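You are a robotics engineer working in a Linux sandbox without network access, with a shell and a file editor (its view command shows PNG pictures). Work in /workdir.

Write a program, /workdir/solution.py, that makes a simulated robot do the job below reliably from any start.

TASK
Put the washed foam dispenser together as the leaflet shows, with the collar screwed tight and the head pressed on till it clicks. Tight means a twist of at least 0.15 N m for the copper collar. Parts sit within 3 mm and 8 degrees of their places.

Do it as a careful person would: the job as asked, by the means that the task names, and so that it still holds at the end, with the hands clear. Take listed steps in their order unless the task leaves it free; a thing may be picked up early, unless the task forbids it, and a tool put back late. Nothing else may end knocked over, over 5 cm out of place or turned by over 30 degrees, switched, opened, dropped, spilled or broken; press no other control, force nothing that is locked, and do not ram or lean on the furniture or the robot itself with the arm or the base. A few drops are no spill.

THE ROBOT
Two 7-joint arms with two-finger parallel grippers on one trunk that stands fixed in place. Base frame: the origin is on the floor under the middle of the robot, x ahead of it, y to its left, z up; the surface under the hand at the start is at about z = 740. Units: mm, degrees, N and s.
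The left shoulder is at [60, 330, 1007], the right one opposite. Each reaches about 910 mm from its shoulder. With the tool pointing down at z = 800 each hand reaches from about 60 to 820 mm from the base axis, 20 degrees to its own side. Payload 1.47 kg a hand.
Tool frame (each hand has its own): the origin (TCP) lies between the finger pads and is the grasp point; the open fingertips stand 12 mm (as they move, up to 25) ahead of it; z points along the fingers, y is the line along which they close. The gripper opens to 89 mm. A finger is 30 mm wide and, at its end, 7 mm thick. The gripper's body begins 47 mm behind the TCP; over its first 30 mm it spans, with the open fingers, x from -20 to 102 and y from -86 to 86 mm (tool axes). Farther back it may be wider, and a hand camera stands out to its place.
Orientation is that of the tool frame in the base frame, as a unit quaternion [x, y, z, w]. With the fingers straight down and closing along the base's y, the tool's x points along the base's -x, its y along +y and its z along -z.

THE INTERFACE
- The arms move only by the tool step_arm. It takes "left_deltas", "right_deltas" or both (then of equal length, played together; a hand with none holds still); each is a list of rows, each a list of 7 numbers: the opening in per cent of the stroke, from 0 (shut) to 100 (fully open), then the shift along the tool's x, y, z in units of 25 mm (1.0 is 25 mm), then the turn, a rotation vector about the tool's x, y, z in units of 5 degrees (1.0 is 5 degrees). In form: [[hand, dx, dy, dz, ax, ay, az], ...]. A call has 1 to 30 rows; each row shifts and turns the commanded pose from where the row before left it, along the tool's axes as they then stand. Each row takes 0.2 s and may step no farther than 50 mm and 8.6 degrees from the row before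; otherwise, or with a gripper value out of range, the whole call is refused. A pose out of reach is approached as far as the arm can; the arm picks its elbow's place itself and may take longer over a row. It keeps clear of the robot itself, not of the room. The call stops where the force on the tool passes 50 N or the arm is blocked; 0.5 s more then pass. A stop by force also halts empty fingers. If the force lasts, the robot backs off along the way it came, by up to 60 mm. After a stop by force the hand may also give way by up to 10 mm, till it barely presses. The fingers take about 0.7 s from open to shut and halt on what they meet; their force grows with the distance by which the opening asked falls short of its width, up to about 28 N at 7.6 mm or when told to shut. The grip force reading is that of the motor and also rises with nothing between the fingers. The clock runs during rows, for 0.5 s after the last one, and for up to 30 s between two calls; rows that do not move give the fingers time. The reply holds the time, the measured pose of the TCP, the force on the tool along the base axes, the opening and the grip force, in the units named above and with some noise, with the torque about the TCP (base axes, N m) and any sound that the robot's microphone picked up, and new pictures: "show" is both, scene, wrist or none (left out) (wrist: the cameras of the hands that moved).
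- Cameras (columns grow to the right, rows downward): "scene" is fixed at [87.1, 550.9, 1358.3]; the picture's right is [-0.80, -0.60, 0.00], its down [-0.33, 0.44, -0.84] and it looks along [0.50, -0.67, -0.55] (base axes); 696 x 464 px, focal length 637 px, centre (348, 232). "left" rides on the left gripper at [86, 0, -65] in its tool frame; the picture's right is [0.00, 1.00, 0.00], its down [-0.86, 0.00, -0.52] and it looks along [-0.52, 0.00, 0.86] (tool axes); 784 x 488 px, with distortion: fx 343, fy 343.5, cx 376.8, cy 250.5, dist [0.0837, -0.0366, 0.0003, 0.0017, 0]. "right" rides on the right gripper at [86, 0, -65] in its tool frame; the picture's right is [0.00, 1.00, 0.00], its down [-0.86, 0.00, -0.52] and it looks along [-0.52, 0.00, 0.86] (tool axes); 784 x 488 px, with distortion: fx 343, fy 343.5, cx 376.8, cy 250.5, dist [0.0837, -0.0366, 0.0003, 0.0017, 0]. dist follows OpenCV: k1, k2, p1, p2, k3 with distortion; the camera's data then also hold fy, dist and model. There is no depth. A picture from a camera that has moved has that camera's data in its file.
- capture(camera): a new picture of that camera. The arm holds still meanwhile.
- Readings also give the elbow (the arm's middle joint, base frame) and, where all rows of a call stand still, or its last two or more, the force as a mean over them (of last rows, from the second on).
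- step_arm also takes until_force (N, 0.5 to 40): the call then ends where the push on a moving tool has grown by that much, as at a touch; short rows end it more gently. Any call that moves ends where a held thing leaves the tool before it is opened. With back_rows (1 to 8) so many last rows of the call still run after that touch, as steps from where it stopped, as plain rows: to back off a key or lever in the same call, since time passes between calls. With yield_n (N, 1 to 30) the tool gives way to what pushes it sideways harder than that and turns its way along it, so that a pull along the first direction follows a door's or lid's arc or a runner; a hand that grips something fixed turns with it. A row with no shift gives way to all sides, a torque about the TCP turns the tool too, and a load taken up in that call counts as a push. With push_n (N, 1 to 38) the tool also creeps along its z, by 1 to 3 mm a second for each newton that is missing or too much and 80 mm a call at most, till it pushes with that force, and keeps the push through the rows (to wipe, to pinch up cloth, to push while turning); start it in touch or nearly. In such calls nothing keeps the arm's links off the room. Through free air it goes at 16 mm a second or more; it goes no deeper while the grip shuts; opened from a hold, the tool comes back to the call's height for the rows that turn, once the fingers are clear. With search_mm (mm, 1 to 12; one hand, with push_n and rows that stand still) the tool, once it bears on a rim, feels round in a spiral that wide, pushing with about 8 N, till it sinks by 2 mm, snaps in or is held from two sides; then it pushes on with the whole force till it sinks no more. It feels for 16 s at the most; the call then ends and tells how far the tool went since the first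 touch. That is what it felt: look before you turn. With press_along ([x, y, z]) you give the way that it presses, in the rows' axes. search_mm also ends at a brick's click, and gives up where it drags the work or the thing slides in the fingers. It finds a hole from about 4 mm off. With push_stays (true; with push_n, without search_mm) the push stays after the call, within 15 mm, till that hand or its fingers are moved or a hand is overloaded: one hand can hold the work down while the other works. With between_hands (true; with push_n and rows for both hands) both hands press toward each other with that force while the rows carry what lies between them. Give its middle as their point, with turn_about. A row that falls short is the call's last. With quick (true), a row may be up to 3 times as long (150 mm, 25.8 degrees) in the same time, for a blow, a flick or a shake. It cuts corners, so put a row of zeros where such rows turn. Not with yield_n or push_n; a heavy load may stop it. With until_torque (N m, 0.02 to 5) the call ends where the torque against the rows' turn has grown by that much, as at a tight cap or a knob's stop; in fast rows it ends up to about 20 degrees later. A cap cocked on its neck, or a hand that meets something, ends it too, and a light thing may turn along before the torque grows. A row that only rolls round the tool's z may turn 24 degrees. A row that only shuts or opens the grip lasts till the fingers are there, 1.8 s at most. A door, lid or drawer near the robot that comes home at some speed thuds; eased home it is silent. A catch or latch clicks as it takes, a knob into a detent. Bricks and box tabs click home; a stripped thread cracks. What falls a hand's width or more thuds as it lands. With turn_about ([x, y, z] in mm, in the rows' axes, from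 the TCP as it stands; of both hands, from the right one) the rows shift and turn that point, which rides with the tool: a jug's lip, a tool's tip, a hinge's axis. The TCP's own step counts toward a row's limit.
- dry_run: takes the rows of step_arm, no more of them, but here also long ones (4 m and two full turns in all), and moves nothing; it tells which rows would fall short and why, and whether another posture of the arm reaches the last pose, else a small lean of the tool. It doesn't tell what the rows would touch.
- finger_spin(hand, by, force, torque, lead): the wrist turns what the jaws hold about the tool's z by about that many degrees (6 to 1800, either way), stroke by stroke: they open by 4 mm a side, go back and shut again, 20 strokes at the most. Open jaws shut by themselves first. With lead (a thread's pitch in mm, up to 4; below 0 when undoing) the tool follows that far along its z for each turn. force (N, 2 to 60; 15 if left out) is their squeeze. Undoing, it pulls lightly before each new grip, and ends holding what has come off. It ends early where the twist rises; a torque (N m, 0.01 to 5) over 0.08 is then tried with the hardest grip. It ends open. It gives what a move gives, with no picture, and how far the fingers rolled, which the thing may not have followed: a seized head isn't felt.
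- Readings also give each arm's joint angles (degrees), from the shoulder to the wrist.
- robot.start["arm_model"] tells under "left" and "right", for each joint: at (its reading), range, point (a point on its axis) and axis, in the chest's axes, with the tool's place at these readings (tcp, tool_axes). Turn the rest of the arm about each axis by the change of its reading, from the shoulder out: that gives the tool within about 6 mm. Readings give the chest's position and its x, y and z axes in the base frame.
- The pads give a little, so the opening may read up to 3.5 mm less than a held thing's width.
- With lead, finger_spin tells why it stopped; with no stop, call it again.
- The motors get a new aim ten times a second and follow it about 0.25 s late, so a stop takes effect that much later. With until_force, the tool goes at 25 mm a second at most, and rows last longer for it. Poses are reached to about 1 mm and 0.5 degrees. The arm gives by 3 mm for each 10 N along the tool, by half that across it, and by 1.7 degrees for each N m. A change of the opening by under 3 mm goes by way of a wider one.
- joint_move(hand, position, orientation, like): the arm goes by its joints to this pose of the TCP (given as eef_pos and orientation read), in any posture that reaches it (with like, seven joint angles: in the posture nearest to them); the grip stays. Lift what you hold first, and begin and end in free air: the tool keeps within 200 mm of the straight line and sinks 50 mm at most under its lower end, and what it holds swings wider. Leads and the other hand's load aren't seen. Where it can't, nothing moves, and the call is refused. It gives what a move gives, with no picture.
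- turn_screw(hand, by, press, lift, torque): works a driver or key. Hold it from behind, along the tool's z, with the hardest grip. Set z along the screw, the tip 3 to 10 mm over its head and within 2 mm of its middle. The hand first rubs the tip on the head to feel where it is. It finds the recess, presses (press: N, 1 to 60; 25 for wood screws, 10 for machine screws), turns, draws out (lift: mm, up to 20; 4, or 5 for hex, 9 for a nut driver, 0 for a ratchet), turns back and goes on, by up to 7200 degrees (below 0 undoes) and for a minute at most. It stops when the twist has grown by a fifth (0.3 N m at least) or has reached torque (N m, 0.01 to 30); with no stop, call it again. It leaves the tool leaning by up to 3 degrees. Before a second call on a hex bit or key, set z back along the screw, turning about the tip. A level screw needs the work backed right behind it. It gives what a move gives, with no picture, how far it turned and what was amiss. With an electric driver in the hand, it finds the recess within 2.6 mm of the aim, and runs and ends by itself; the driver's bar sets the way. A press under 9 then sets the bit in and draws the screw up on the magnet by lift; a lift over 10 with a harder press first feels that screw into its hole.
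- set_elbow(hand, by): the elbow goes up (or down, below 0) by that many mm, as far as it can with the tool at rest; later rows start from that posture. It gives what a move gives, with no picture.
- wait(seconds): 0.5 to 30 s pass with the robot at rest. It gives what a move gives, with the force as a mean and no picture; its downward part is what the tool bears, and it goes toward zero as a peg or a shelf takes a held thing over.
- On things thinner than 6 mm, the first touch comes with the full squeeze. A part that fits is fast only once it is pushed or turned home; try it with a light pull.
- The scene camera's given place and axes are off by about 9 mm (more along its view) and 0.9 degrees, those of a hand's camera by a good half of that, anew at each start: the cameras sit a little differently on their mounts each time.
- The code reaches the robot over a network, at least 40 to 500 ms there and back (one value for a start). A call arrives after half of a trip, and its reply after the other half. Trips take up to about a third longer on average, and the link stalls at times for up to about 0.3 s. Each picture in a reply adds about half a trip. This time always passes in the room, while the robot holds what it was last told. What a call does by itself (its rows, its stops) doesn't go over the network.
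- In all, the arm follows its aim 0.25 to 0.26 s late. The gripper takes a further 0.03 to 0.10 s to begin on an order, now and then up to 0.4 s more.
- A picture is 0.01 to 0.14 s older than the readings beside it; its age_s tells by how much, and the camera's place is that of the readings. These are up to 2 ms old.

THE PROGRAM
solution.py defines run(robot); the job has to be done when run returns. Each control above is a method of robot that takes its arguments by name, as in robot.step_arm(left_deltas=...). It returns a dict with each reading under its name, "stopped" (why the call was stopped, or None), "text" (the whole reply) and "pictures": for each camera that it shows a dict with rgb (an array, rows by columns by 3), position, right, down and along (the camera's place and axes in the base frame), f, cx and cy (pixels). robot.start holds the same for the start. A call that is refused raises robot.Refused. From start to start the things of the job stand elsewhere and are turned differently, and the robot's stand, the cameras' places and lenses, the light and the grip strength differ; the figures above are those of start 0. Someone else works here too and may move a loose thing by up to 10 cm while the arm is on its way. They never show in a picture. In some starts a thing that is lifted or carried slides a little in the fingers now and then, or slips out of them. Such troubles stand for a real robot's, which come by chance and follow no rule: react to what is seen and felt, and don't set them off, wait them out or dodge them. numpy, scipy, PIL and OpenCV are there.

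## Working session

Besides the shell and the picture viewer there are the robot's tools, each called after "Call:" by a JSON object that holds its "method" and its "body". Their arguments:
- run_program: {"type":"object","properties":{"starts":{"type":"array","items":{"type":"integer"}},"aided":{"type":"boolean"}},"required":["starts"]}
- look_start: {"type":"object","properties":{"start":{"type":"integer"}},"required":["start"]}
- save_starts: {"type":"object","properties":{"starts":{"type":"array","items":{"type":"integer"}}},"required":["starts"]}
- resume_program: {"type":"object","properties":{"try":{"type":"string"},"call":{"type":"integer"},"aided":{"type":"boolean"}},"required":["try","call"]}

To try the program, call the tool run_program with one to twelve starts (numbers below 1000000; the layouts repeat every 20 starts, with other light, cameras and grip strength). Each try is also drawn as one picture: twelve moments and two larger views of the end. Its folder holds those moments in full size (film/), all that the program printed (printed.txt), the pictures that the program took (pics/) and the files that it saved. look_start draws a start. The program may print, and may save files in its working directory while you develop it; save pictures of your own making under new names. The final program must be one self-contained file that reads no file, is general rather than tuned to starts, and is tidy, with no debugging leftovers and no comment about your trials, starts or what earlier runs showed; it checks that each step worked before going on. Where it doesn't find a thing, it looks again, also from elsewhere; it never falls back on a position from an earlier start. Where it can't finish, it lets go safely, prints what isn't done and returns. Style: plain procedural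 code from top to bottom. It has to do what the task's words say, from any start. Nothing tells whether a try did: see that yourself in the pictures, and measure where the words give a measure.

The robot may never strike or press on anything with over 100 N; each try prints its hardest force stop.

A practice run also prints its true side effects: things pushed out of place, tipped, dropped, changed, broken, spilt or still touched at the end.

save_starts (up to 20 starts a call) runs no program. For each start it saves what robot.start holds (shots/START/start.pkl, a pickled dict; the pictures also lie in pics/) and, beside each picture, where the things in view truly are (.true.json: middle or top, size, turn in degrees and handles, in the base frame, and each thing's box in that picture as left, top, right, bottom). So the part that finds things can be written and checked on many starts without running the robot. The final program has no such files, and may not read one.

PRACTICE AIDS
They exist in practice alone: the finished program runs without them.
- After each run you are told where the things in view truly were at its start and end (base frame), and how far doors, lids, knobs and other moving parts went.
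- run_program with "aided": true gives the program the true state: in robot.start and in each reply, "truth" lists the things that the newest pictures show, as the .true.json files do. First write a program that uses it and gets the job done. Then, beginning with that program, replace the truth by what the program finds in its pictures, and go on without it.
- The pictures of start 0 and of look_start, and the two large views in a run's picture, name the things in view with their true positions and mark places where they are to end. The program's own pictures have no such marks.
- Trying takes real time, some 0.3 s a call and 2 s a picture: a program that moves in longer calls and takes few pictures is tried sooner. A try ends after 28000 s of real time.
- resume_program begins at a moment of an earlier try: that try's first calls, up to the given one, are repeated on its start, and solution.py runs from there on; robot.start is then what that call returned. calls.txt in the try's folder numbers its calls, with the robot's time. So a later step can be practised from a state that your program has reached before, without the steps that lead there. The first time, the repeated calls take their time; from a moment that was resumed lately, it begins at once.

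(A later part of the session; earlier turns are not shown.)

```bash
cd /workdir && ls . src dev runs && wc -l src/* && cat dev/build.sh && cat src/a_head.py src/b_data.py
```

```text
.:
dev
pics
runs
shots
solution.py
src
start0
v

dev:
ba.py
base0.py
build.sh
cache
debug.py
dims.py
kin.py
lib.py
mock.py
mont.py
sub.py
summ.py
t.py
tfind.py
tplan.py

runs:
002_start0
003_start22
004_start22
005_start22
006_start22
007_start22
008_start22
009_start22
010_start4
010_start5
010_start6
010_start9
011_start15
011_start2
011_start20
011_start21
011_start23
011_start27
011_start28
011_start32
011_start33
011_start36
011_start37
011_start38
012_start21
012_start22
012_start27
012_start4

src:
a_head.py
b_data.py
c_camera.py
d_fit.py
e_find.py
f_arm.py
g_move.py
h_job.py
i_run.py
   85 src/a_head.py
  100 src/b_data.py
  137 src/c_camera.py
  148 src/d_fit.py
  141 src/e_find.py
  203 src/f_arm.py
  110 src/g_move.py
  371 src/h_job.py
  117 src/i_run.py
 1412 total
#!/bin/sh
# build.sh [final]
cd /workdir; cat src/*.py > solution.py; [ "$1" = final ] || cat dev/debug.py >> solution.py
python3 -c "exec(open('/workdir/solution.py').read())" && wc -l solution.py
"""Puts the foam dispenser together: barrel, rod, spring, piston, screen, collar, head.

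Lengths are in mm and angles in degrees. A pose is a 4 x 4 matrix in the base frame. A thing's own
frame has its origin in the middle of its foot and its z along its axis, upward once assembled.
"""
import contextlib
import functools
import itertools

import cv2
import numpy as np
from scipy import ndimage
from scipy.optimize import least_squares
from scipy.sparse.csgraph import shortest_path
from scipy.spatial.distance import cdist
from scipy.spatial.transform import Rotation

# ------------------------------------------------------------------ geometry

X, Y, Z = np.eye(3)


def unit(v):
    return v / np.maximum(np.linalg.norm(v, axis=-1, keepdims=True), 1e-9)


def dot(a, b):
    return np.sum(a * b, axis=-1)


def length(v):
    return np.linalg.norm(v, axis=-1)


def wrap(angle):
    return (angle + 180) % 360 - 180


def bearing(v):
    return np.degrees(np.arctan2(v[1], v[0]))


def between(a, b):
    return np.degrees(np.arccos(np.clip(dot(unit(a), unit(b)), -1, 1)))


def shift(v):
    pose = np.eye(4)
    pose[:3, 3] = v
    return pose


def turn(v):
    """The rotation about v by its length."""
    pose = np.eye(4)
    pose[:3, :3] = cv2.Rodrigues(np.radians(np.asarray(v, float)))[0]
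    return pose


def swing(a, b):
    """The smallest rotation that takes direction a to direction b."""
    return turn(unit(np.cross(a, b)) * between(a, b))


def about(point, rotation):
    return shift(point) @ rotation @ shift(-np.asarray(point))


def inverse(pose):
    return np.linalg.inv(pose)


def apply(pose, points):
    return np.asarray(points, float) @ pose[:3, :3].T + pose[:3, 3]


def ring(radius, height, count=48):
    angle = np.linspace(0, 2 * np.pi, count, endpoint=False)
    return np.stack([radius * np.cos(angle), radius * np.sin(angle), np.full(count, float(height))], 1)


def grid(*values):
    return np.stack(np.meshgrid(*values, indexing="ij"), -1).reshape(-1, len(values)).astype(float)


# ------------------------------------------------------------------ the things and the robot


def lathe(*outline):
    """The corners of a convex turned piece, from (radius, height) pairs."""
    return np.concatenate([ring(radius, height) for radius, height in outline])


def tube(radius, low, high):
    return lathe((radius, low), (radius, high))


# Each thing is a list of convex pieces.
PIECES = {
    "leaflet": [grid((-1, 1), (-210, 210), (0, 300))],
    "mat": [grid((-80, 80), (-130, 130), (0, 5))],
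    "stands": [grid((-44, -26), (96, 114), (5, 15)), grid((-39, -31), (54, 62), (5, 20)), grid((-43, -27), (4, 20), (5, 13)),
               grid((37, 53), (56, 62), (5, 26)), grid((26, 64), (-38, -12), (5, 8))],
    "bottle": [lathe((28.5, 0), (30, 3), (30, 94), (27.8, 99), (24.3, 103), (19, 106)),
               lathe((19.5, 106), (19.5, 121), (18.5, 125))],
    "barrel": [tube(3.2, 0, 52), lathe((3.2, 52), (9, 55.3), (9, 81)), lathe((9, 81), (15.8, 86), (15.8, 110)),
               tube(19.3, 110, 118)],
    "rod": [tube(6, 0, 10), lathe((4, 10), (4, 63), (3, 64.8), (1, 66))],
    "piston": [tube(13, 0, 10), tube(8, 10, 47)],
    "screen": [tube(5.3, 0, 22)],
    "collar": [lathe((23.4, 0), (23.4, 22), (22.9, 23.5), (21.6, 25)), tube(10.6, 25, 33)],
    "head": [tube(10.9, 0, 22.3), lathe((15, 22.3), (15, 32.7), (13.6, 34)), grid((12, 37.3), (-4.8, 4.8), (25, 32))],
    "spring": [tube(6.1, 0, 36)],
}
# Circles that show on end faces: radius, height and the way that the face looks.
RIMS = {
    "leaflet": [], "mat": [], "rod": [], "spring": [],
    "bottle": [(18.5, 125, 1), (17.2, 125, 1)],
    "barrel": [(19.3, 118, 1), (13.5, 118, 1), (19.3, 110, -1)],
    "piston": [(8, 47, 1), (6, 47, 1), (13, 10, 1), (13, 0, -1)],
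    "screen": [(4.3, 22, 1)],
    "collar": [(10.6, 33, 1), (8.5, 33, 1), (20, 0, -1)],
    "head": [],
}

# The ways a thing can come to rest: the tilt of its axis and its turn about that axis.
RESTS = {
    "mat": [(0, 0)], "bottle": [(0, 0)], "barrel": [(87, 0)], "rod": [(0, 0), (92, 0)],
    "piston": [(0, 0), (98, 0), (180, 0)], "screen": [(0, 0), (90, 0)],
    "collar": [(0, 0), (90, 0), (145, 0), (180, 0)], "head": [(0, 0), (79, 75), (79, -75), (180, 0)],
    "spring": [(0, 0), (90, 0)],
}
# Where a part can be gripped: the lowest and the highest place for the pads, and its width there.
GRIPS = {
    "barrel": [(107, 118, 38.4)], "rod": [(53, 64, 8)], "spring": [(23, 36, 12.4)], "piston": [(29, 47, 16)],
    "screen": [(13.5, 22, 10.5)], "collar": [(9, 23, 47.3)], "head": [(20, 34, 30), (-10, 20, 21.8)],
}
# Heights over the bottle's foot: of a part's foot once it is seated, and of what it has to pass over
# on its way there. The third figure is how far it may be left to slide home by itself.
SEATS = {
    "barrel": (15, 125, 18), "rod": (72, 133, 25), "spring": (82, 138, 40), "piston": (118, 138, 2),
    "screen": (150.5, 165, 7), "collar": (120, 173, 1), "head": (158, 173, 1),
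}
TABLE = 740

HANDS = ("left", "right")
SIDE = {"left": 1, "right": -1}
OTHER = {"left": "right", "right": "left"}
WIDE = 88.7

READ = {}  # the newest readings
AIM = {}  # each hand's commanded pose
JAWS = {}  # each hand's commanded opening
HELD = {}  # what a hand holds, and that thing's pose in the tool frame
MOUNT = {}  # how each camera sits, against its given place
LAST_VIEW = {}  # each camera's newest picture
WHERE = {}  # the poses of the things that are not in a hand


def tool(hand):
    pose = shift(READ[hand + "_eef_pos"])
    pose[:3, :3] = Rotation.from_quat(READ[hand + "_orientation"]).as_matrix()
    return pose


def opening(hand):
    return READ[hand + "_gripper_width"]


def fingertip(width):
    """How far the fingertips stand ahead of the TCP; they swing on 55 mm links."""
    return np.sqrt(55 ** 2 - (width / 2 - 9) ** 2) - 30


def hand_boxes(width):
    """The hand as boxes (low corner, high corner) in the tool frame; the first two are the fingertips."""
    gap, tip = width / 2, fingertip(width)
    finger = [[(-15, gap, tip - 19), (15, gap + 6.5, tip)], [(-15, gap, tip - 58), (15, gap + 12, tip - 19)],
              [(-19, gap + 3, tip - 70), (19, gap + 28, tip - 36)], [(-20, gap + 3, -85), (20, 66 + gap * 0.45, tip - 58)]]
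    pairs = [np.sort(np.array(box) * (1, side, 1), axis=0) for box in finger for side in (1, -1)]
    body = [[(-38, -62, -165), (38, 62, -68)], [(-50, -45, -250), (50, 45, -100)],
            [(62, -24, -77), (103, 24, -47)], [(62, -24, -118), (128, 24, -77)], [(30, -12, -175), (100, 12, -90)]]
    return np.array(pairs + body, float)
```

```bash
cd /workdir && cat src/f_arm.py src/g_move.py
```

```text
# ------------------------------------------------------------------ the arms' reach and room

UPPER, UPPER_SET, FORE, FORE_SET, WRIST_SET, WRIST_TO_TOOL = 293, 52.5, 342.5, 77.5, 76, 247
LIMITS = np.array([[-175, -116, -175, -3, -175, -95, -175], [175, 118, 175, 181, 175, 178, 175]])


def shoulder(hand):
    return np.array([60, 330 * SIDE[hand], 1007.0])


def mirror(hand):
    return np.array([-SIDE[hand], 1] * 3 + [-SIDE[hand]])


def joints_now(hand):
    return np.array(READ[hand + "_joint angles"], float)


def pointing(place, yaw, pitch=0):
    """A tool pose with the camera's side toward yaw; the fingers point down, or lean that way by pitch."""
    return shift(place) @ turn(Z * yaw) @ turn(-Y * pitch) @ turn(X * 180)


def parked(hand):
    return pointing((240, 520 * SIDE[hand], 1060), 60 * SIDE[hand])


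def skeleton(hand, joints):
    """The tool's pose at these joint angles, and the arm as balls (middle and radius)."""
    q = joints * mirror(hand)
    elbow = shift(shoulder(hand)) @ turn(Z * q[0]) @ turn(Y * q[1]) @ turn(Z * q[2]) @ shift([UPPER_SET, 0, UPPER])
    wrist = elbow @ turn(Y * q[3]) @ shift([-FORE_SET, 0, FORE])
    flange = wrist @ turn(Z * q[4]) @ turn(Y * q[5]) @ shift([-WRIST_SET, 0, 0])
    middles = np.r_[np.linspace(shoulder(hand), elbow[:3, 3], 4), apply(wrist, grid([0], [0], range(-300, 1, 60))),
                    apply(flange, [[0, 0, 0]])]
    return flange @ shift(Z * WRIST_TO_TOOL) @ turn(Z * (q[6] + 180)), np.c_[middles, [60] * 9 + [72, 55]]


def posture(hand, pose, near=None):
    """The most comfortable joint angles for a tool pose, and their cost (infinite out of reach)."""
    roll = np.tile(np.radians(np.arange(-174.0, 175)), 2)
    branch = np.repeat([1, -1], len(roll) // 2)
    out = np.outer(np.cos(roll), pose[:3, 0]) - np.outer(np.sin(roll), pose[:3, 1])
    hinge = np.cross(out, pose[:3, 2])
    span = pose[:3, 3] - WRIST_TO_TOOL * pose[:3, 2] - WRIST_SET * out - shoulder(hand)
    far, ahead = length(span), unit(span)
    up = unit(Z - ahead * ahead[:, 2:])
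    across = np.cross(up, ahead)
    a, b = np.hypot(UPPER, UPPER_SET), np.hypot(FORE, FORE_SET)
    with np.errstate(invalid="ignore", divide="ignore"):
        rise = np.arccos((a * a + far * far - b * b) / (2 * a * far)) + np.arctan2(UPPER_SET, UPPER)
        dip = np.arccos((b * b + far * far - a * a) / (2 * b * far)) + np.arctan2(FORE_SET, FORE)
        c, s = dot(hinge, up), dot(hinge, across)
        swivel = np.arctan2(s, c) + branch * np.arccos(dot(hinge, ahead) / np.tan(dip) / np.hypot(c, s))
    bend = up * np.c_[np.cos(swivel)] + across * np.c_[np.sin(swivel)]
    upper = ahead * np.c_[np.cos(rise)] + bend * np.c_[np.sin(rise)]
    fore = ahead * np.c_[np.cos(dip)] - bend * np.c_[np.sin(dip)]
    knee, pivot = np.cross(bend, ahead), unit(np.cross(Z, upper))
    pivot *= np.c_[np.sign(dot(pivot, knee))]

    def angle(u, v, axis):
        return np.arctan2(dot(np.cross(u, v), axis), dot(u, v))

    q = mirror(hand) * np.degrees(np.c_[angle(Y, pivot, Z), angle(Z, upper, pivot), angle(pivot, knee, upper), rise + dip,
                                        angle(knee, hinge, fore), angle(fore, pose[:3, 2], hinge), roll])
    room = np.minimum(q - LIMITS[0], LIMITS[1] - q).min(1)
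    cost = ((wrap(np.degrees(swivel)) / 25) ** 2 + short(room, 30, 10) + short(-far, -610, 15)
            + short(abs(q[:, 5]), 25, 8) + (q[:, 4] / 150) ** 2 + (q[:, 2] / 60) ** 2)
    cost[~np.isfinite(cost) | (room < 5) | (far > 640)] = np.inf
    best = np.argmin(cost if near is None else cost + np.nansum(((q - near) / 30) ** 2, axis=1))
    return q[best], cost[best]


def short(value, wanted, scale):
    """A cost for falling short of a wanted value."""
    return (np.maximum(0, wanted - value) / scale) ** 2


def balls(points, radius=0):
    return np.c_[points, np.full(len(points), radius)]


def things(*left_out):
    """The things in the room as small balls."""
    return balls(np.concatenate([np.zeros((1, 3))] + [apply(pose, skin(name)) for name, pose in WHERE.items()
                                                      if name not in left_out]))


def arm_at(hand, pose, width, joints):
    """An arm with its hand and load as balls."""
    points = [grid(*(np.linspace(a, b, int((b - a) / 14) + 2) for a, b in box.T)) for box in hand_boxes(width)]
    if hand in HELD:
        points.append(apply(HELD[hand][1], skin(HELD[hand][0])))
    return np.r_[balls(apply(pose, np.concatenate(points))), skeleton(hand, joints)[1]]


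def arm_now(hand):
    return arm_at(hand, tool(hand), opening(hand), joints_now(hand))


def arm_parked(hand):
    return arm_at(hand, parked(hand), WIDE, posture(hand, parked(hand))[0])


def hand_gaps(pose, width, obstacles):
    """The room that the fingers' ends have, and the room of the rest of the hand."""
    boxes, local = hand_boxes(width), apply(inverse(pose), obstacles[:, :3])
    close = np.all(abs(local - (39, 0, -112)) < obstacles[:, 3:] + (130, 125, 180), axis=1)
    centres, halves = boxes.mean(1), np.ptp(boxes, axis=1) / 2
    outside = abs(local[close, None] - centres) - halves
    gaps = (length(np.maximum(outside, 0)) + np.minimum(outside.max(2), 0) - obstacles[close, 3:]).min(0, initial=40)
    gaps = np.minimum(gaps, apply(pose, centres)[:, 2] - halves @ abs(pose[2, :3]) - TABLE)
    return gaps[:4].min(), gaps[4:].min()


def ball_gap(own, obstacles):
    close = obstacles[np.all((obstacles > own.min(0) - 190) & (obstacles < own.max(0) + 190), axis=1)]
    gaps = (cdist(own[:, :3], close[:, :3]) - close[:, 3]).min(1, initial=200)
    return (np.minimum(gaps, own[:, 2] - TABLE) - own[:, 3]).min()


def crowding(hand, pose, width, joints, obstacles):
    """A cost for coming close to obstacles; infinite where something would touch."""
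    ends, rest = hand_gaps(pose, width, obstacles)
    arm = ball_gap(skeleton(hand, joints)[1], obstacles)
    if ends < 0.5 or rest < 3 or arm < 5:
        return np.inf
    return short(ends, 5, 3) + short(rest, 22, 9) + short(arm, 50, 20)


def easiest(hand, options, width, obstacles, rise=0):
    """Of several (cost, tool pose) options the one with the least cost in all: (cost, pose, joints).

    The hand must also be free to go straight up from there by rise.
    """
    rated = [(cost + effort, pose, joints) for cost, pose in options for joints, effort in [posture(hand, pose)]]
    best = (np.inf, None, None)
    for cost, pose, joints in sorted(rated, key=lambda option: option[0]):
        if cost >= best[0]:
            break
        cost += crowding(hand, pose, width, joints, obstacles)
        if rise and cost < best[0]:
            above = shift(Z * rise) @ pose
            raised, effort = posture(hand, above, joints)
            smooth = effort < np.inf and abs(raised - joints).max() < 45
            cost += (effort + crowding(hand, above, width, raised, obstacles)) / 3 if smooth else np.inf
        if cost < best[0]:
            best = (cost, pose, joints)
    return best


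def path_room(hand, start, end, obstacles, enough):
    """The least room that the arm and its load have between two postures; none where the tool swings wide."""
    first, last = (skeleton(hand, joints)[0][:3, 3] for joints in (start, end))
    states = [skeleton(hand, joints) for joints in np.linspace(start, end, int(abs(end - start).max() / 5) + 4)[1:-1]]
    places = np.array([pose[:3, 3] for pose, _ in states])
    if cdist(places, np.linspace(first, last)).min(1).max() > 160 or places[:, 2].min() < min(first[2], last[2]) - 35:
        return -np.inf
    room = 40
    for pose, arm in states:
        if hand in HELD:
            arm = np.r_[arm, balls(apply(pose @ HELD[hand][1], skin(HELD[hand][0])[::9]))]
        room = min(room, *hand_gaps(pose, opening(hand), obstacles), ball_gap(arm, obstacles))
        if room < enough:
            break
    return room


def route(hand, goal, joints, barred):
    """Stops (pose and joints) on a clear way to a goal; barred holds pairs of postures not to move between."""
    obstacles = np.r_[things(), arm_now(OTHER[hand])]
    stops = [(tool(hand), joints_now(hand)), (goal, joints), (parked(hand), posture(hand, parked(hand))[0])]
    for pose, near in stops[:2]:
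        home, away = (unit(v[:3, 3] * (1, 1, 0)) for v in (parked(hand) - pose, pose - tool(OTHER[hand])))
        for step in (Z * 70, Z * 150 + home * 40, -90 * pose[:3, 2], home * 130 + Z * 40, away * 110 + Z * 40,
                     away * 200 + Z * 110, home * 250 + Z * 110, Z * 90 - X * 120):
            moved, cost = posture(hand, shift(step) @ pose, near)
            if cost < np.inf:
                stops.append((shift(step) @ pose, moved))
    postures = np.array([stop[1] for stop in stops])
    own_room = min(path_room(hand, end, end, obstacles, 0) for end in postures[:2])
    for wanted in (22, 10, 3):
        enough = min(wanted, own_room - 1)
        times, cleared = 1 + cdist(postures, postures, "chebyshev") / 80, set()
        for a, b in barred:
            times[np.ix_(length(postures - a) < 3, length(postures - b) < 3)] = 0
        while True:
            before = shortest_path(times, return_predecessors=True, indices=0)[1]
            way = [1]
            while way[0] > 0:
                way.insert(0, before[way[0]])
            if way[0] < 0:
                break
            for a, b in set(zip(way, way[1:])) - cleared:
                if path_room(hand, postures[a], postures[b], obstacles, enough) < enough:
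                    times[a, b] = 0
                    break
                cleared.add((a, b))
            else:
                return [stops[stop] for stop in way[1:]]
    raise RuntimeError(f"the {hand} arm has no clear way")


# ------------------------------------------------------------------ moving and looking


def row(hand, step=np.eye(4)):
    spin = Rotation.from_matrix(step[:3, :3]).as_rotvec(degrees=True)
    return [float(value) for value in (np.clip(100 * JAWS[hand] / WIDE, 0, 100), *step[:3, 3] / 25, *spin / 5)]


def reached(hand, pose):
    off = tool(hand) - pose
    return length(off[:3, 3]) < 5 and abs(off[:3, :3]).max() < 0.05


def play(robot, hand, rows, goal, **options):
    """Runs rows that are to end at goal; tells whether they did."""
    READ.update(robot.step_arm(**{hand + "_deltas": rows}, **options))
    arrived = not READ["stopped"] and reached(hand, goal)
    AIM[hand] = goal if arrived else tool(hand)
    return arrived


def glide(robot, hand, goal, stride=25, **options):
    """Moves the tool in a straight line and lets it settle; tells whether it got there."""
    start = AIM[hand]
    way = (goal - start)[:3, 3]
    spin = Rotation.from_matrix(start[:3, :3].T @ goal[:3, :3]).as_rotvec(degrees=True)
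    count = min(28, int(max(length(way) / stride, length(spin) / 7)) + 1)
    poses = [shift(way * share) @ start @ turn(spin * share) for share in np.linspace(0, 1, count + 1)]
    rows = [row(hand, inverse(a) @ b) for a, b in zip(poses, poses[1:])]
    if play(robot, hand, rows + [row(hand)] * 2, goal, **options):
        return True
    if "on the row's line" in READ["text"]:
        share = np.clip(dot((tool(hand) - start)[:3, 3], way) / max(dot(way, way), 1e-6), 0, 1)
        AIM[hand] = shift(way * share) @ start @ turn(spin * share)
    return False


def lift(robot, hand, by, **options):
    return glide(robot, hand, shift(Z * by) @ AIM[hand], **options)


def set_jaws(robot, hand, width):
    if width != JAWS[hand]:
        JAWS[hand] = width
        play(robot, hand, [row(hand)] * 2, AIM[hand])


def travel(robot, hand, goal, near=None):
    """Takes a hand through free air to a pose, in the posture nearest to the given one."""
    joints, cost = posture(hand, goal, near)
    if cost == np.inf:
        raise RuntimeError(f"a place is out of the {hand} arm's reach")
    barred = []
    while not np.allclose(goal, AIM[hand], atol=0.01):
        if len(barred) > 5:
            raise RuntimeError(f"the {hand} arm was held up")
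        for pose, like in route(hand, goal, joints, barred):
            start = joints_now(hand)
            with contextlib.suppress(robot.Refused):
                READ.update(robot.joint_move(hand=hand, position=pose[:3, 3].tolist(), like=like.tolist(),
                                             orientation=Rotation.from_matrix(pose[:3, :3]).as_quat().tolist()))
            AIM[hand] = pose if reached(hand, pose) else tool(hand)
            if not reached(hand, pose):
                barred.append((start, like))
                break


def look(robot, hand):
    LAST_VIEW[hand] = make_view(hand, robot.capture(camera=hand)["pictures"][hand])
    return LAST_VIEW[hand]


def look_at(robot, hand, points, name, seen=(), elevation=35, distance=200):
    """Takes a picture of some points of a thing, from a side that the pictures seen so far don't cover."""
    centre, old = points.mean(0), LAST_VIEW[hand]
    lens = inverse(old["hands"][hand][0]) @ old["given"]
    options = []
    for side, up, far, roll in itertools.product(range(0, 360, 20), (-12, 0, 15), (0, 50, 120), (0, 90, 180, 270)):
        eye = shift(centre) @ turn(Z * side) @ turn(Y * (90 - elevation - up)) @ shift(Z * (distance + far))
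        pose = eye @ turn(X * 180) @ turn(Z * roll) @ inverse(lens)
        if pose[2, 2] < -0.3:
            trial = dict(old, given=pose @ lens, held={},
                         hands={OTHER[hand]: (tool(OTHER[hand]), opening(OTHER[hand]))})
            apart = min([abs(wrap(side - bearing(view["given"][:3, 3] - centre))) for view in seen], default=90)
            cost = 12 * (1 - visible(trial, points, others(name)).mean()) + short(min(apart, 190 - apart), 70, 22)
            if "leaflet" in WHERE:
                backdrop = points + 6 * (points - eye[:3, 3])
                cost += 1.5 * covered(eye[:3, 3], backdrop, "leaflet", WHERE["leaflet"]).mean()
            options.append((cost + far / 50 + abs(up) / 25 + length((pose - tool(hand))[:3, 3]) / 400, pose))
    cost, pose, joints = easiest(hand, options, WIDE, np.r_[things(), arm_now(OTHER[hand])] + (0, 0, 0, 12))
    if pose is None:
        raise RuntimeError(f"the {hand} camera can't get a view of the {name}")
    travel(robot, hand, pose, joints)
    set_jaws(robot, hand, WIDE)
    return look(robot, hand)


def survey(robot, aside=0):
    """Pictures of the whole table by the free hands, each from four places."""
    views = []
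    for hand in HANDS:
        if hand not in HELD:
            travel(robot, OTHER[hand], parked(OTHER[hand]))
            for x, y, yaw, pitch in ((450, 30, -80, 10), (470, 150, 0, 20), (450, 230, 80, 5), (350, 250, 135, -5)):
                travel(robot, hand, pointing((x - abs(aside) / 2, (y + aside) * SIDE[hand], 1040), yaw * SIDE[hand], pitch))
                set_jaws(robot, hand, WIDE)
                views.append(look(robot, hand))
    return views
```

```bash
cd /workdir && cat src/h_job.py src/i_run.py
```

```text
# ------------------------------------------------------------------ knowing where things are

SURE = 0.33  # the least sureness of a match that is acted on


def tilt_of(pose):
    return between(pose[:3, 2], Z)


def upright(name, pose):
    """The pose set plumb where it differs from that by no more than a fit's noise."""
    return about(apply(pose, middle(name)), swing(pose[:3, 2], Z)) @ pose if tilt_of(pose) < 4.5 else pose


def locate(names, views):
    """Notes where these things lie in the pictures; returns those that are missing."""
    for name in names:
        WHERE.pop(name, None)
    for name in [name for name in RESTS if name in names]:
        pose, sure = find(name, views)
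        if sure > SURE:
            WHERE[name] = upright(name, pose)
    return [name for name in names if name not in WHERE]


def search(robot, names):
    """Looks for missing things from one set of places after another."""
    for aside in (130, -70, 60):
        names = names and locate(names, survey(robot, aside))
    if names:
        raise RuntimeError("can't find the " + " and the ".join(names))


def find_bottle(robot, done, views):
    """Finds the bottle anew, and with it the parts that are in it."""
    before, inside = WHERE["bottle"], {name: WHERE.pop(name) for name in done}
    search(robot, locate(["bottle"], views))
    WHERE["bottle"][2, 3] = before[2, 3]
    for name, pose in inside.items():
        WHERE[name] = shift((WHERE["bottle"] - before)[:3, 3]) @ pose


def level_cameras():
    """Slides the cameras along the tools till the things that stand are as high as table and mat put them."""
    errors = []
    for name in ("bottle", "spring", "piston", "screen", "collar", "head"):
        if tilt_of(WHERE[name]) < 1:
            on_mat = np.all(abs(apply(inverse(WHERE["mat"]), WHERE[name][:3, 3])[:2]) < (80, 130))
            errors.append(WHERE[name][2, 3] - TABLE - 5 * on_mat)
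    for hand in HANDS:
        MOUNT[hand] = shift(np.median(errors) * np.array([0, -0.52, 0.86])) @ MOUNT[hand]
    for name in ("bottle", *SEATS):
        WHERE[name] = shift(-Z * np.median(errors)) @ WHERE[name]


def first_look(robot):
    views = list(LAST_VIEW.values()) + survey(robot)
    find_leaflet(calibrate(views), views)
    search(robot, locate(list(RESTS), views))
    level_cameras()
    flipped = apply(inverse(WHERE["mat"]), WHERE["rod"][:3, 3])[1] < 0
    WHERE["stands"] = WHERE["mat"] @ turn(Z * 180 * flipped)


def slid(name, views, slack=3):
    """A resting thing's pose, fitted along the table only, and how sure that is."""
    pose, edges = fit(name, WHERE[name], views, (slack, slack, 0, 0, 0, 0), np.eye(4))
    return pose, edges.mean() * colour_match(name, pose, views)


# ------------------------------------------------------------------ choosing a grasp

AWKWARD = 25  # the cost from which a part is rather put down and gripped anew
HOVER = 22  # how high a part is brought in over the bottle


def seat(name, height=None):
    """The pose of a part on the bottle's axis: where it belongs, or with its foot at a height over the bottle's."""
    return shift([*WHERE["bottle"][:2, 3], TABLE + (SEATS[name][0] if height is None else height)])


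def grasps(name):
    """Ways to hold a part: a cost, the tool's pose in the part's frame and the width gripped."""
    for (low, high, width), lean in itertools.product(GRIPS[name], (0, 20, -20, 35, -35, 45, -45, 55, -55, 90, -90)):
        way, tip = np.sign(lean), fingertip(width)
        if abs(lean) == 90:
            exits = [(-15 * way, tip - depth, short(depth, 6, 3)) for depth in (9, 6, 3.5, 2, 0.5)]
        else:
            exits = [(x * way, tip, (x / 8) ** 2) for x in ((0, -6, 5, 8, 10.5) if lean else (0,))]
        for x, z, cost in exits:
            yield cost + (lean / 45) ** 2, shift(Z * low) @ turn(X * 180) @ turn(Y * lean) @ shift([-x, 0, -z]), width


def pick_options(name, grasp, width):
    """The turns of a grasp about the part's axis that come from above and in which only the pads meet the part."""
    level = bearing(WHERE[name][2, :2])
    for spin in range(0, 360, 15):
        turned = turn(Z * (level + spin)) @ grasp
        pose = WHERE[name] @ turned
        if pose[2, 2] < -0.5 and abs(pose[2, 1]) < 0.25:
            if name != "head" or hand_gaps(shift(Z * 2000) @ turned, width, balls(skin(name) + Z * 2000))[0] > -0.5:
                yield 3 * (1 + pose[2, 2]) + (pose[2, 1] / 0.2) ** 2 + (name == "head") * (turned[0, 1] / 0.6) ** 2, pose


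def release_height(name, grasp, width, obstacles):
    """How far over its seat a part has to be let go for the fingers to stay clear, or None."""
    for height in range(SEATS[name][2] + 1):
        ends, rest = hand_gaps(shift(Z * height) @ seat(name) @ grasp, width, obstacles)
        if ends > 1.2 and rest > 4:
            return height
    return None


def free_spots(name):
    """Clear places on the table that both hands reach, the best first."""
    spots = grid(range(300, 561, 20), range(-160, 241, 20), [TABLE])
    room = cdist(spots[:, :2], things(name, "mat")[:, :2]).min(1)
    edge = (abs(apply(inverse(WHERE["mat"]), spots)[:, :2]) - (80, 130)).max(1)
    spots[:, 2] = 5 * (edge < 0)
    nearest = min(WHERE["mat"][0, 3] - 60, WHERE["bottle"][0, 3])
    cost = short(room, 75, 15) + short(abs(edge), 40, 8) + short(spots[:, 0], nearest, 5) + length(spots - (400, 60, 0)) / 100
    return spots[np.argsort(cost)]


def plan_end(name, hand, grasp, width, spot, obstacles):
    """The best (cost, tool pose, joints) for letting go: over the seat, or at a spot of the table if one is given."""
    if spot is None:
        height = release_height(name, grasp, width, obstacles)
        ends = [] if height is None else [(height / 25, seat(name, SEATS[name][0] + height + 5))]
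        rise = max(45, SEATS[name][1] + HOVER - SEATS[name][0] - (height or 0))
    else:
        ends = [(tilt / 15, shift(spot) @ resting(name, tilt, roll, 0)) for tilt, roll in RESTS[name] if tilt < 100]
        rise = 45
    options = []
    for (cost, end), spin in itertools.product(ends, range(0, 360, 15)):
        if tilt_of(end) > 45 and name != "head":
            end = end @ turn(-Z * bearing(grasp[:3, 2]))
        options.append((cost, about(apply(end, middle(name)), turn(Z * spin)) @ end @ grasp))
    return easiest(hand, options, width + 8, obstacles, rise)


def plan(name, spot=None):
    """The best way to take a part to its seat, or to a spot of the table if one is given."""
    best = {"cost": np.inf}
    obstacles = {hand: np.r_[things(name), arm_parked(OTHER[hand])] for hand in HANDS}
    for (cost, grasp, width), hand in itertools.product(sorted(grasps(name), key=lambda option: option[0]), HANDS):
        if cost >= best["cost"]:
            break
        options = list(pick_options(name, grasp, width))
        for gape in (width + 18, width + 7):
            effort, pick, joints = easiest(hand, options, gape, obstacles[hand], 60)
            if effort < np.inf:
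                break
            cost += 1
        if cost + effort < best["cost"]:
            grasp = inverse(WHERE[name]) @ pick
            cost += effort + plan_end(name, hand, grasp, width, spot, obstacles[hand])[0]
            if cost < best["cost"]:
                best = {"cost": cost, "hand": hand, "grasp": grasp, "width": width, "gape": gape, "joints": joints}
    return best


# ------------------------------------------------------------------ carrying a part to its seat


def holding(hand, width):
    """Whether the fingers stand as wide as the part; a part that has left them is forgotten."""
    if abs(opening(hand) - width) > 3.6:
        HELD.pop(hand, None)
    return hand in HELD


def held_pose(hand):
    return AIM[hand] @ HELD[hand][1]


def pick_up(robot, name, way):
    """Grips and lifts a part; tells whether the hand has it."""
    hand = way["hand"]
    travel(robot, OTHER[hand], parked(OTHER[hand]))
    travel(robot, hand, shift(Z * 55) @ WHERE[name] @ way["grasp"], way["joints"])
    pose, sure = slid(name, [look(robot, hand)])
    if sure < 0.25 or length((pose - WHERE[name])[:3, 3]) > 5:
        return False
    WHERE[name] = (WHERE[name] + pose) / 2
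    set_jaws(robot, hand, way["gape"])
    if not glide(robot, hand, WHERE[name] @ way["grasp"], until_force=3):
        lift(robot, hand, 0.7)
    if reached(hand, WHERE[name] @ way["grasp"]):
        set_jaws(robot, hand, 0)
        HELD[hand] = (name, inverse(way["grasp"]))
    if holding(hand, way["width"]):
        del WHERE[name]
    else:
        set_jaws(robot, hand, way["gape"])
    in_bottle = length((pose - WHERE["bottle"])[:2, 3]) < 25
    lift(robot, hand, max(60, in_bottle * (TABLE + SEATS[name][1] + HOVER - pose[2, 3])), stride=12)
    return holding(hand, way["width"])


def let_go(robot, hand):
    """Opens the fingers a little and draws the hand up."""
    name, width = HELD[hand][0], opening(hand)
    WHERE[name] = held_pose(hand)
    del HELD[hand]
    set_jaws(robot, hand, width + 10)
    lift(robot, hand, 45, stride=12)
    set_jaws(robot, hand, max(58, width + 10))


def put_down(robot, hand, width):
    """Sets the held part on a clear spot of the table."""
    name, within = HELD[hand]
    travel(robot, OTHER[hand], parked(OTHER[hand]))
    for spot in free_spots(name)[:40]:
        _, goal, joints = plan_end(name, hand, inverse(within), width, spot, np.r_[things(), arm_now(OTHER[hand])])
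        if goal is not None:
            travel(robot, hand, shift(Z * 45) @ goal, joints)
            if holding(hand, width):
                glide(robot, hand, shift(-Z * 2) @ goal, stride=2, until_force=2)
                let_go(robot, hand)
            return
    raise RuntimeError(f"there is no place to put the {name} down")


def follow_bottle(views, done):
    """Fits the bottle with the parts that are in it; tells whether it still is about where it was."""
    pose, sure = slid("bottle", views)
    if sure > 0.2:
        step = shift((pose - WHERE["bottle"])[:3, 3])
        WHERE.update({name: step @ WHERE[name] for name in ("bottle", *done)})
    return sure > 0.2


def anchored(views, done):
    """Shifts each picture's camera till the bottle's top lies in it just as known, so that errors cancel."""
    top = {name: WHERE[name] for name in ("bottle", *done) if name not in ("rod", "spring")}
    for view in views:
        move, _ = fit_together(top, [view], (1.5, 1.5, 0.5, 0, 0, 0), camera(view), floor=TABLE + 90)
        view["given"] = move @ view["given"]
    return views


def mouth(name, views):
    """The middle of the opening that a part goes into or over."""
    host = {"barrel": "bottle", "screen": "piston", "head": "piston"}.get(name, "barrel")
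    move, _ = fit_together({host: WHERE[host]}, views, (0.6, 0.6, 0, 0, 0, 0), np.eye(4), floor=TABLE + 115)
    return apply(move @ WHERE[host], 2 * middle(host))[:2]


def fit_held(hand, views, slack):
    """Measures how the part sits in the fingers."""
    name = HELD[hand][0]
    spread = np.array([3, 1, 3, 0.7, 2.5 if name == "spring" else 5, 6 * (name == "head")])
    pose, _ = fit(name, held_pose(hand), views, spread * slack, AIM[hand])
    HELD[hand] = (name, inverse(AIM[hand]) @ pose)


def plumb(hand, foot):
    """The tool's pose that holds the part upright with its foot at this place."""
    part = held_pose(hand)
    return shift(foot) @ swing(part[:3, 2], Z) @ shift(-part[:3, 3]) @ AIM[hand]


def carry(robot, hand, width, done):
    """Takes the held part over the bottle and the other camera beside it; returns their pictures, or None."""
    name, within = HELD[hand]
    for _ in range(3):
        travel(robot, OTHER[hand], parked(OTHER[hand]))
        cost, end, joints = plan_end(name, hand, inverse(within), width, None, np.r_[things(), arm_now(OTHER[hand])])
        if cost > AWKWARD:
            return None
        travel(robot, hand, shift(Z * (TABLE + SEATS[name][1] + HOVER - (end @ within)[2, 3])) @ end, joints)
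        if not holding(hand, width):
            return None
        axis = apply(seat(name, SEATS[name][1]), grid([0], [0], (3, 12, 22, 30)))
        views = [look(robot, hand)]
        views.append(look_at(robot, OTHER[hand], axis, name, views, distance=230 if name == "barrel" else 190))
        if follow_bottle(views, done):
            return anchored(views, done) if holding(hand, width) else None
        travel(robot, OTHER[hand], parked(OTHER[hand]))
        find_bottle(robot, done, survey(robot))
    return None


def insert(robot, hand, width, done, views):
    """Lines the held part up under both cameras and lowers it; tells whether it went in."""
    name = HELD[hand][0]
    home, entry, slide = SEATS[name]
    fit_held(hand, views, 1.3)
    glide(robot, hand, plumb(hand, [*mouth(name, views), TABLE + (55 if name == "barrel" else entry + 5)]), until_force=3)
    for attempt in range(8):
        views = anchored([look(robot, hand), look(robot, OTHER[hand])], done)
        if not holding(hand, width):
            break
        fit_held(hand, views, 0.7)
        target = mouth(name, views) + ring(0.8, 0, 5)[2 * attempt % 5, :2] * (attempt > 2)
        height = release_height(name, inverse(HELD[hand][1]), width, things())
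        depth = TABLE + home + (slide if height is None else height)
        glide(robot, hand, plumb(hand, [*target, held_pose(hand)[2, 3]]))
        glide(robot, hand, plumb(hand, [*target, depth]), stride=2.5, until_force=2.5)
        if holding(hand, width) and held_pose(hand)[2, 3] < depth + 3:
            return True
        lift(robot, hand, 4)
    lift(robot, hand, entry + HOVER - home, stride=10)
    return False


def on_bottle(robot, name, done, views):
    """Looks for a part on the bottle and notes its pose; returns how far it is over its seat, or None."""
    WHERE[name] = seat(name) @ turn(Z * bearing(WHERE.get(name, np.eye(4))[:3, 0]))
    follow_bottle(views, done)
    anchored(views, done)
    if name == "spring":
        coil = apply(WHERE["barrel"], ring(5.5, 103, 12))
        hand = min(HANDS, key=lambda h: length(shoulder(h) - coil[0]))
        travel(robot, OTHER[hand], parked(OTHER[hand]))
        view = look_at(robot, hand, coil + Z * 22, name, elevation=74, distance=170)
        seen = sample(likeness(view, name), project(view, coil)).mean()
        print("coil", seen)
        if seen > 0.0:
            return 0
    spread = (1, 1, 2.5, 2, 2, 10 * (name == "head"))
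    matches = [fit(name, shift(Z * height) @ WHERE[name], views, spread) for height in range(0, 61, 6)]
    print([(round(p[2, 3] - seat(name)[2, 3], 1), round(float(e.mean()), 2), len(e)) for p, e in matches])
    pose, edges = max(matches, key=lambda match: np.sum(match[1] - 0.3))
    if edges.mean() < SURE:
        del WHERE[name]
        return None
    WHERE[name] = pose
    return pose[2, 3] - seat(name)[2, 3]


def take_stock(robot, name, done):
    """Finds the bottle and the loose parts anew; returns this part's height over its seat if it is on the bottle."""
    views = survey(robot)
    find_bottle(robot, done, views)
    missing, height = locate([part for part in SEATS if part not in done], views), None
    if name in missing:
        views, axis = [], apply(seat(name, SEATS[name][1]), grid([0], [0], (3, 20)))
        for hand in HANDS:
            views.append(look_at(robot, hand, axis, name, views, distance=240))
        height = on_bottle(robot, name, done, views)
    search(robot, [part for part in missing if part not in WHERE])
    return height


def bring(robot, name, done):
    """Gets a part into its seat, starting over wherever it is moved, dropped or caught."""
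    for _ in range(8):
        way, height = plan(name), None
        direct = way["cost"] < AWKWARD
        if not direct:
            way = plan(name, free_spots(name)[0])
        if way["cost"] == np.inf:
            raise RuntimeError(f"there is no way to grip the {name}")
        hand, width = way["hand"], way["width"]
        if pick_up(robot, name, way):
            views = direct and carry(robot, hand, width, done)
            if views and insert(robot, hand, width, done, views):
                let_go(robot, hand)
                height = on_bottle(robot, name, done, [look(robot, side) for side in HANDS])
            elif holding(hand, width):
                put_down(robot, hand, width)
        if height is None:
            height = take_stock(robot, name, done)
        if height is not None and height < 2.5:
            return
    raise RuntimeError(f"the {name} won't go in")


# ------------------------------------------------------------------ screwing and pressing

PITCH = 3
COLLAR_HOME = 111  # the height of the collar's foot over the bottle's, screwed down
COLLAR_GAPE = 58


def collar_grip(height, yaw):
    low, _, width = GRIPS["collar"][0]
    return pointing(seat("collar", height + low + fingertip(width))[:3, 3], yaw)


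def plan_screwing():
    """Which hand holds the bottle and how, and between which yaws the other one can turn the collar."""
    best = {"cost": np.inf}
    for hand in HANDS:
        centre = WHERE["bottle"][:3, 3]
        ahead, runs, swept = bearing(centre - shoulder(hand)), [[]], []
        joints, effort = posture(hand, collar_grip(COLLAR_HOME, ahead))
        if effort > 6:
            continue
        for yaw in ahead + np.arange(120, -121, -15):
            if crowding(hand, collar_grip(COLLAR_HOME, yaw), COLLAR_GAPE, joints, things("bottle", *SEATS)) < 1:
                runs[-1].append(yaw)
                swept.append(arm_at(hand, collar_grip(COLLAR_HOME, yaw), COLLAR_GAPE, joints))
            else:
                runs.append([])
        yaws = max(runs, key=len)
        if len(yaws) < 5:
            continue
        options = [(0, pointing(centre * (1, 1, 0) + Z * (TABLE + height), yaw, pitch) @ shift(-Z * back))
                   for yaw in range(0, 360, 15) for pitch in (-46, -52, -58) for height in (62, 70, 78) for back in (0, 9)]
        cost, hold, hold_joints = easiest(OTHER[hand], options, 80, np.concatenate([things()] + swept))
        if cost + effort < best["cost"]:
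            best = {"cost": cost + effort, "hand": hand, "yaws": (yaws[0], yaws[-1]), "hold": hold, "joints": hold_joints}
    if best["cost"] == np.inf:
        raise RuntimeError("there is no room to hold the bottle and turn the collar")
    return best


def twist(robot, hand, angle, stride, sink=0, **options):
    """Rolls the tool clockwise by an angle while it sinks; tells whether it got all the way."""
    count = int(np.ceil(abs(angle) / stride))
    rows = [row(hand, shift(Z * sink / count) @ turn(Z * angle / count))] * count
    return play(robot, hand, rows, AIM[hand] @ shift(Z * sink) @ turn(Z * angle), **options)


def torque(robot, hand):
    """The twist that the hand feels about the vertical, as a mean of a few readings."""
    return np.mean([robot.wait(seconds=0.5)[hand + "_torque"][2] for _ in range(3)])


def screw_collar(robot, done):
    way = plan_screwing()
    hand, holder, (first, last) = way["hand"], OTHER[way["hand"]], way["yaws"]
    travel(robot, hand, parked(hand))
    set_jaws(robot, holder, WIDE)
    travel(robot, holder, way["hold"] @ shift(-Z * 70), way["joints"])
    glide(robot, holder, way["hold"], until_force=5)
    set_jaws(robot, holder, 0)
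    height = SEATS["collar"][0]
    set_jaws(robot, hand, COLLAR_GAPE)
    travel(robot, hand, collar_grip(height + 75, first))
    glide(robot, hand, collar_grip(height, first), until_force=5)
    idle = torque(robot, hand)
    for stroke in range(int(1900 / (first - last))):
        set_jaws(robot, hand, 0)
        sink = PITCH * (first - last) / 360
        if not twist(robot, hand, first - last, 12, sink, until_torque=0.1):
            for _ in range(6):
                felt = torque(robot, hand) - idle
                print("felt", felt)
                if felt > 0.25:
                    break
                twist(robot, hand, 20, 1, until_torque=0.08)
            break
        height = max(height - sink, COLLAR_HOME)
        set_jaws(robot, hand, COLLAR_GAPE)
        twist(robot, hand, last - first, 23)
    set_jaws(robot, hand, COLLAR_GAPE)
    lift(robot, hand, 80)
    WHERE["collar"] = seat("collar", COLLAR_HOME)
    set_jaws(robot, holder, WIDE)
    glide(robot, holder, way["hold"] @ shift(-Z * 70))
    look(robot, hand), look(robot, holder)


def press_head(robot):
    hand = min(HANDS, key=lambda h: length((tool(h) - WHERE["head"])[:3, 3]))
    set_jaws(robot, hand, 0)
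    top = apply(WHERE["head"], [0, 0, 34 + fingertip(0)])
    cost, pose, joints = easiest(hand, [(0, pointing(top + Z * 15, yaw, pitch)) for yaw in range(0, 360, 15) for pitch in (0, 20, 35)], 0, things())
    travel(robot, hand, pose, joints)
    for _ in range(6):
        lift(robot, hand, -30, stride=2, until_force=5 + 5 * _)
        if "click" in READ["text"]:
            break
    lift(robot, hand, 60)
    set_jaws(robot, hand, WIDE)
    look(robot, hand), look(robot, OTHER[hand])


def run(robot):
    READ.update(robot.start)
    for hand in HANDS:
        AIM[hand], JAWS[hand], MOUNT[hand] = tool(hand), WIDE, np.eye(4)
        LAST_VIEW[hand] = make_view(hand, robot.start["pictures"][hand])
    first_look(robot)
    done = []
    for name in SEATS:
        bring(robot, name, done)
        done.append(name)
        if name == "collar":
            screw_collar(robot, done)
    press_head(robot)
    for hand in HANDS:
        travel(robot, hand, parked(hand))
```

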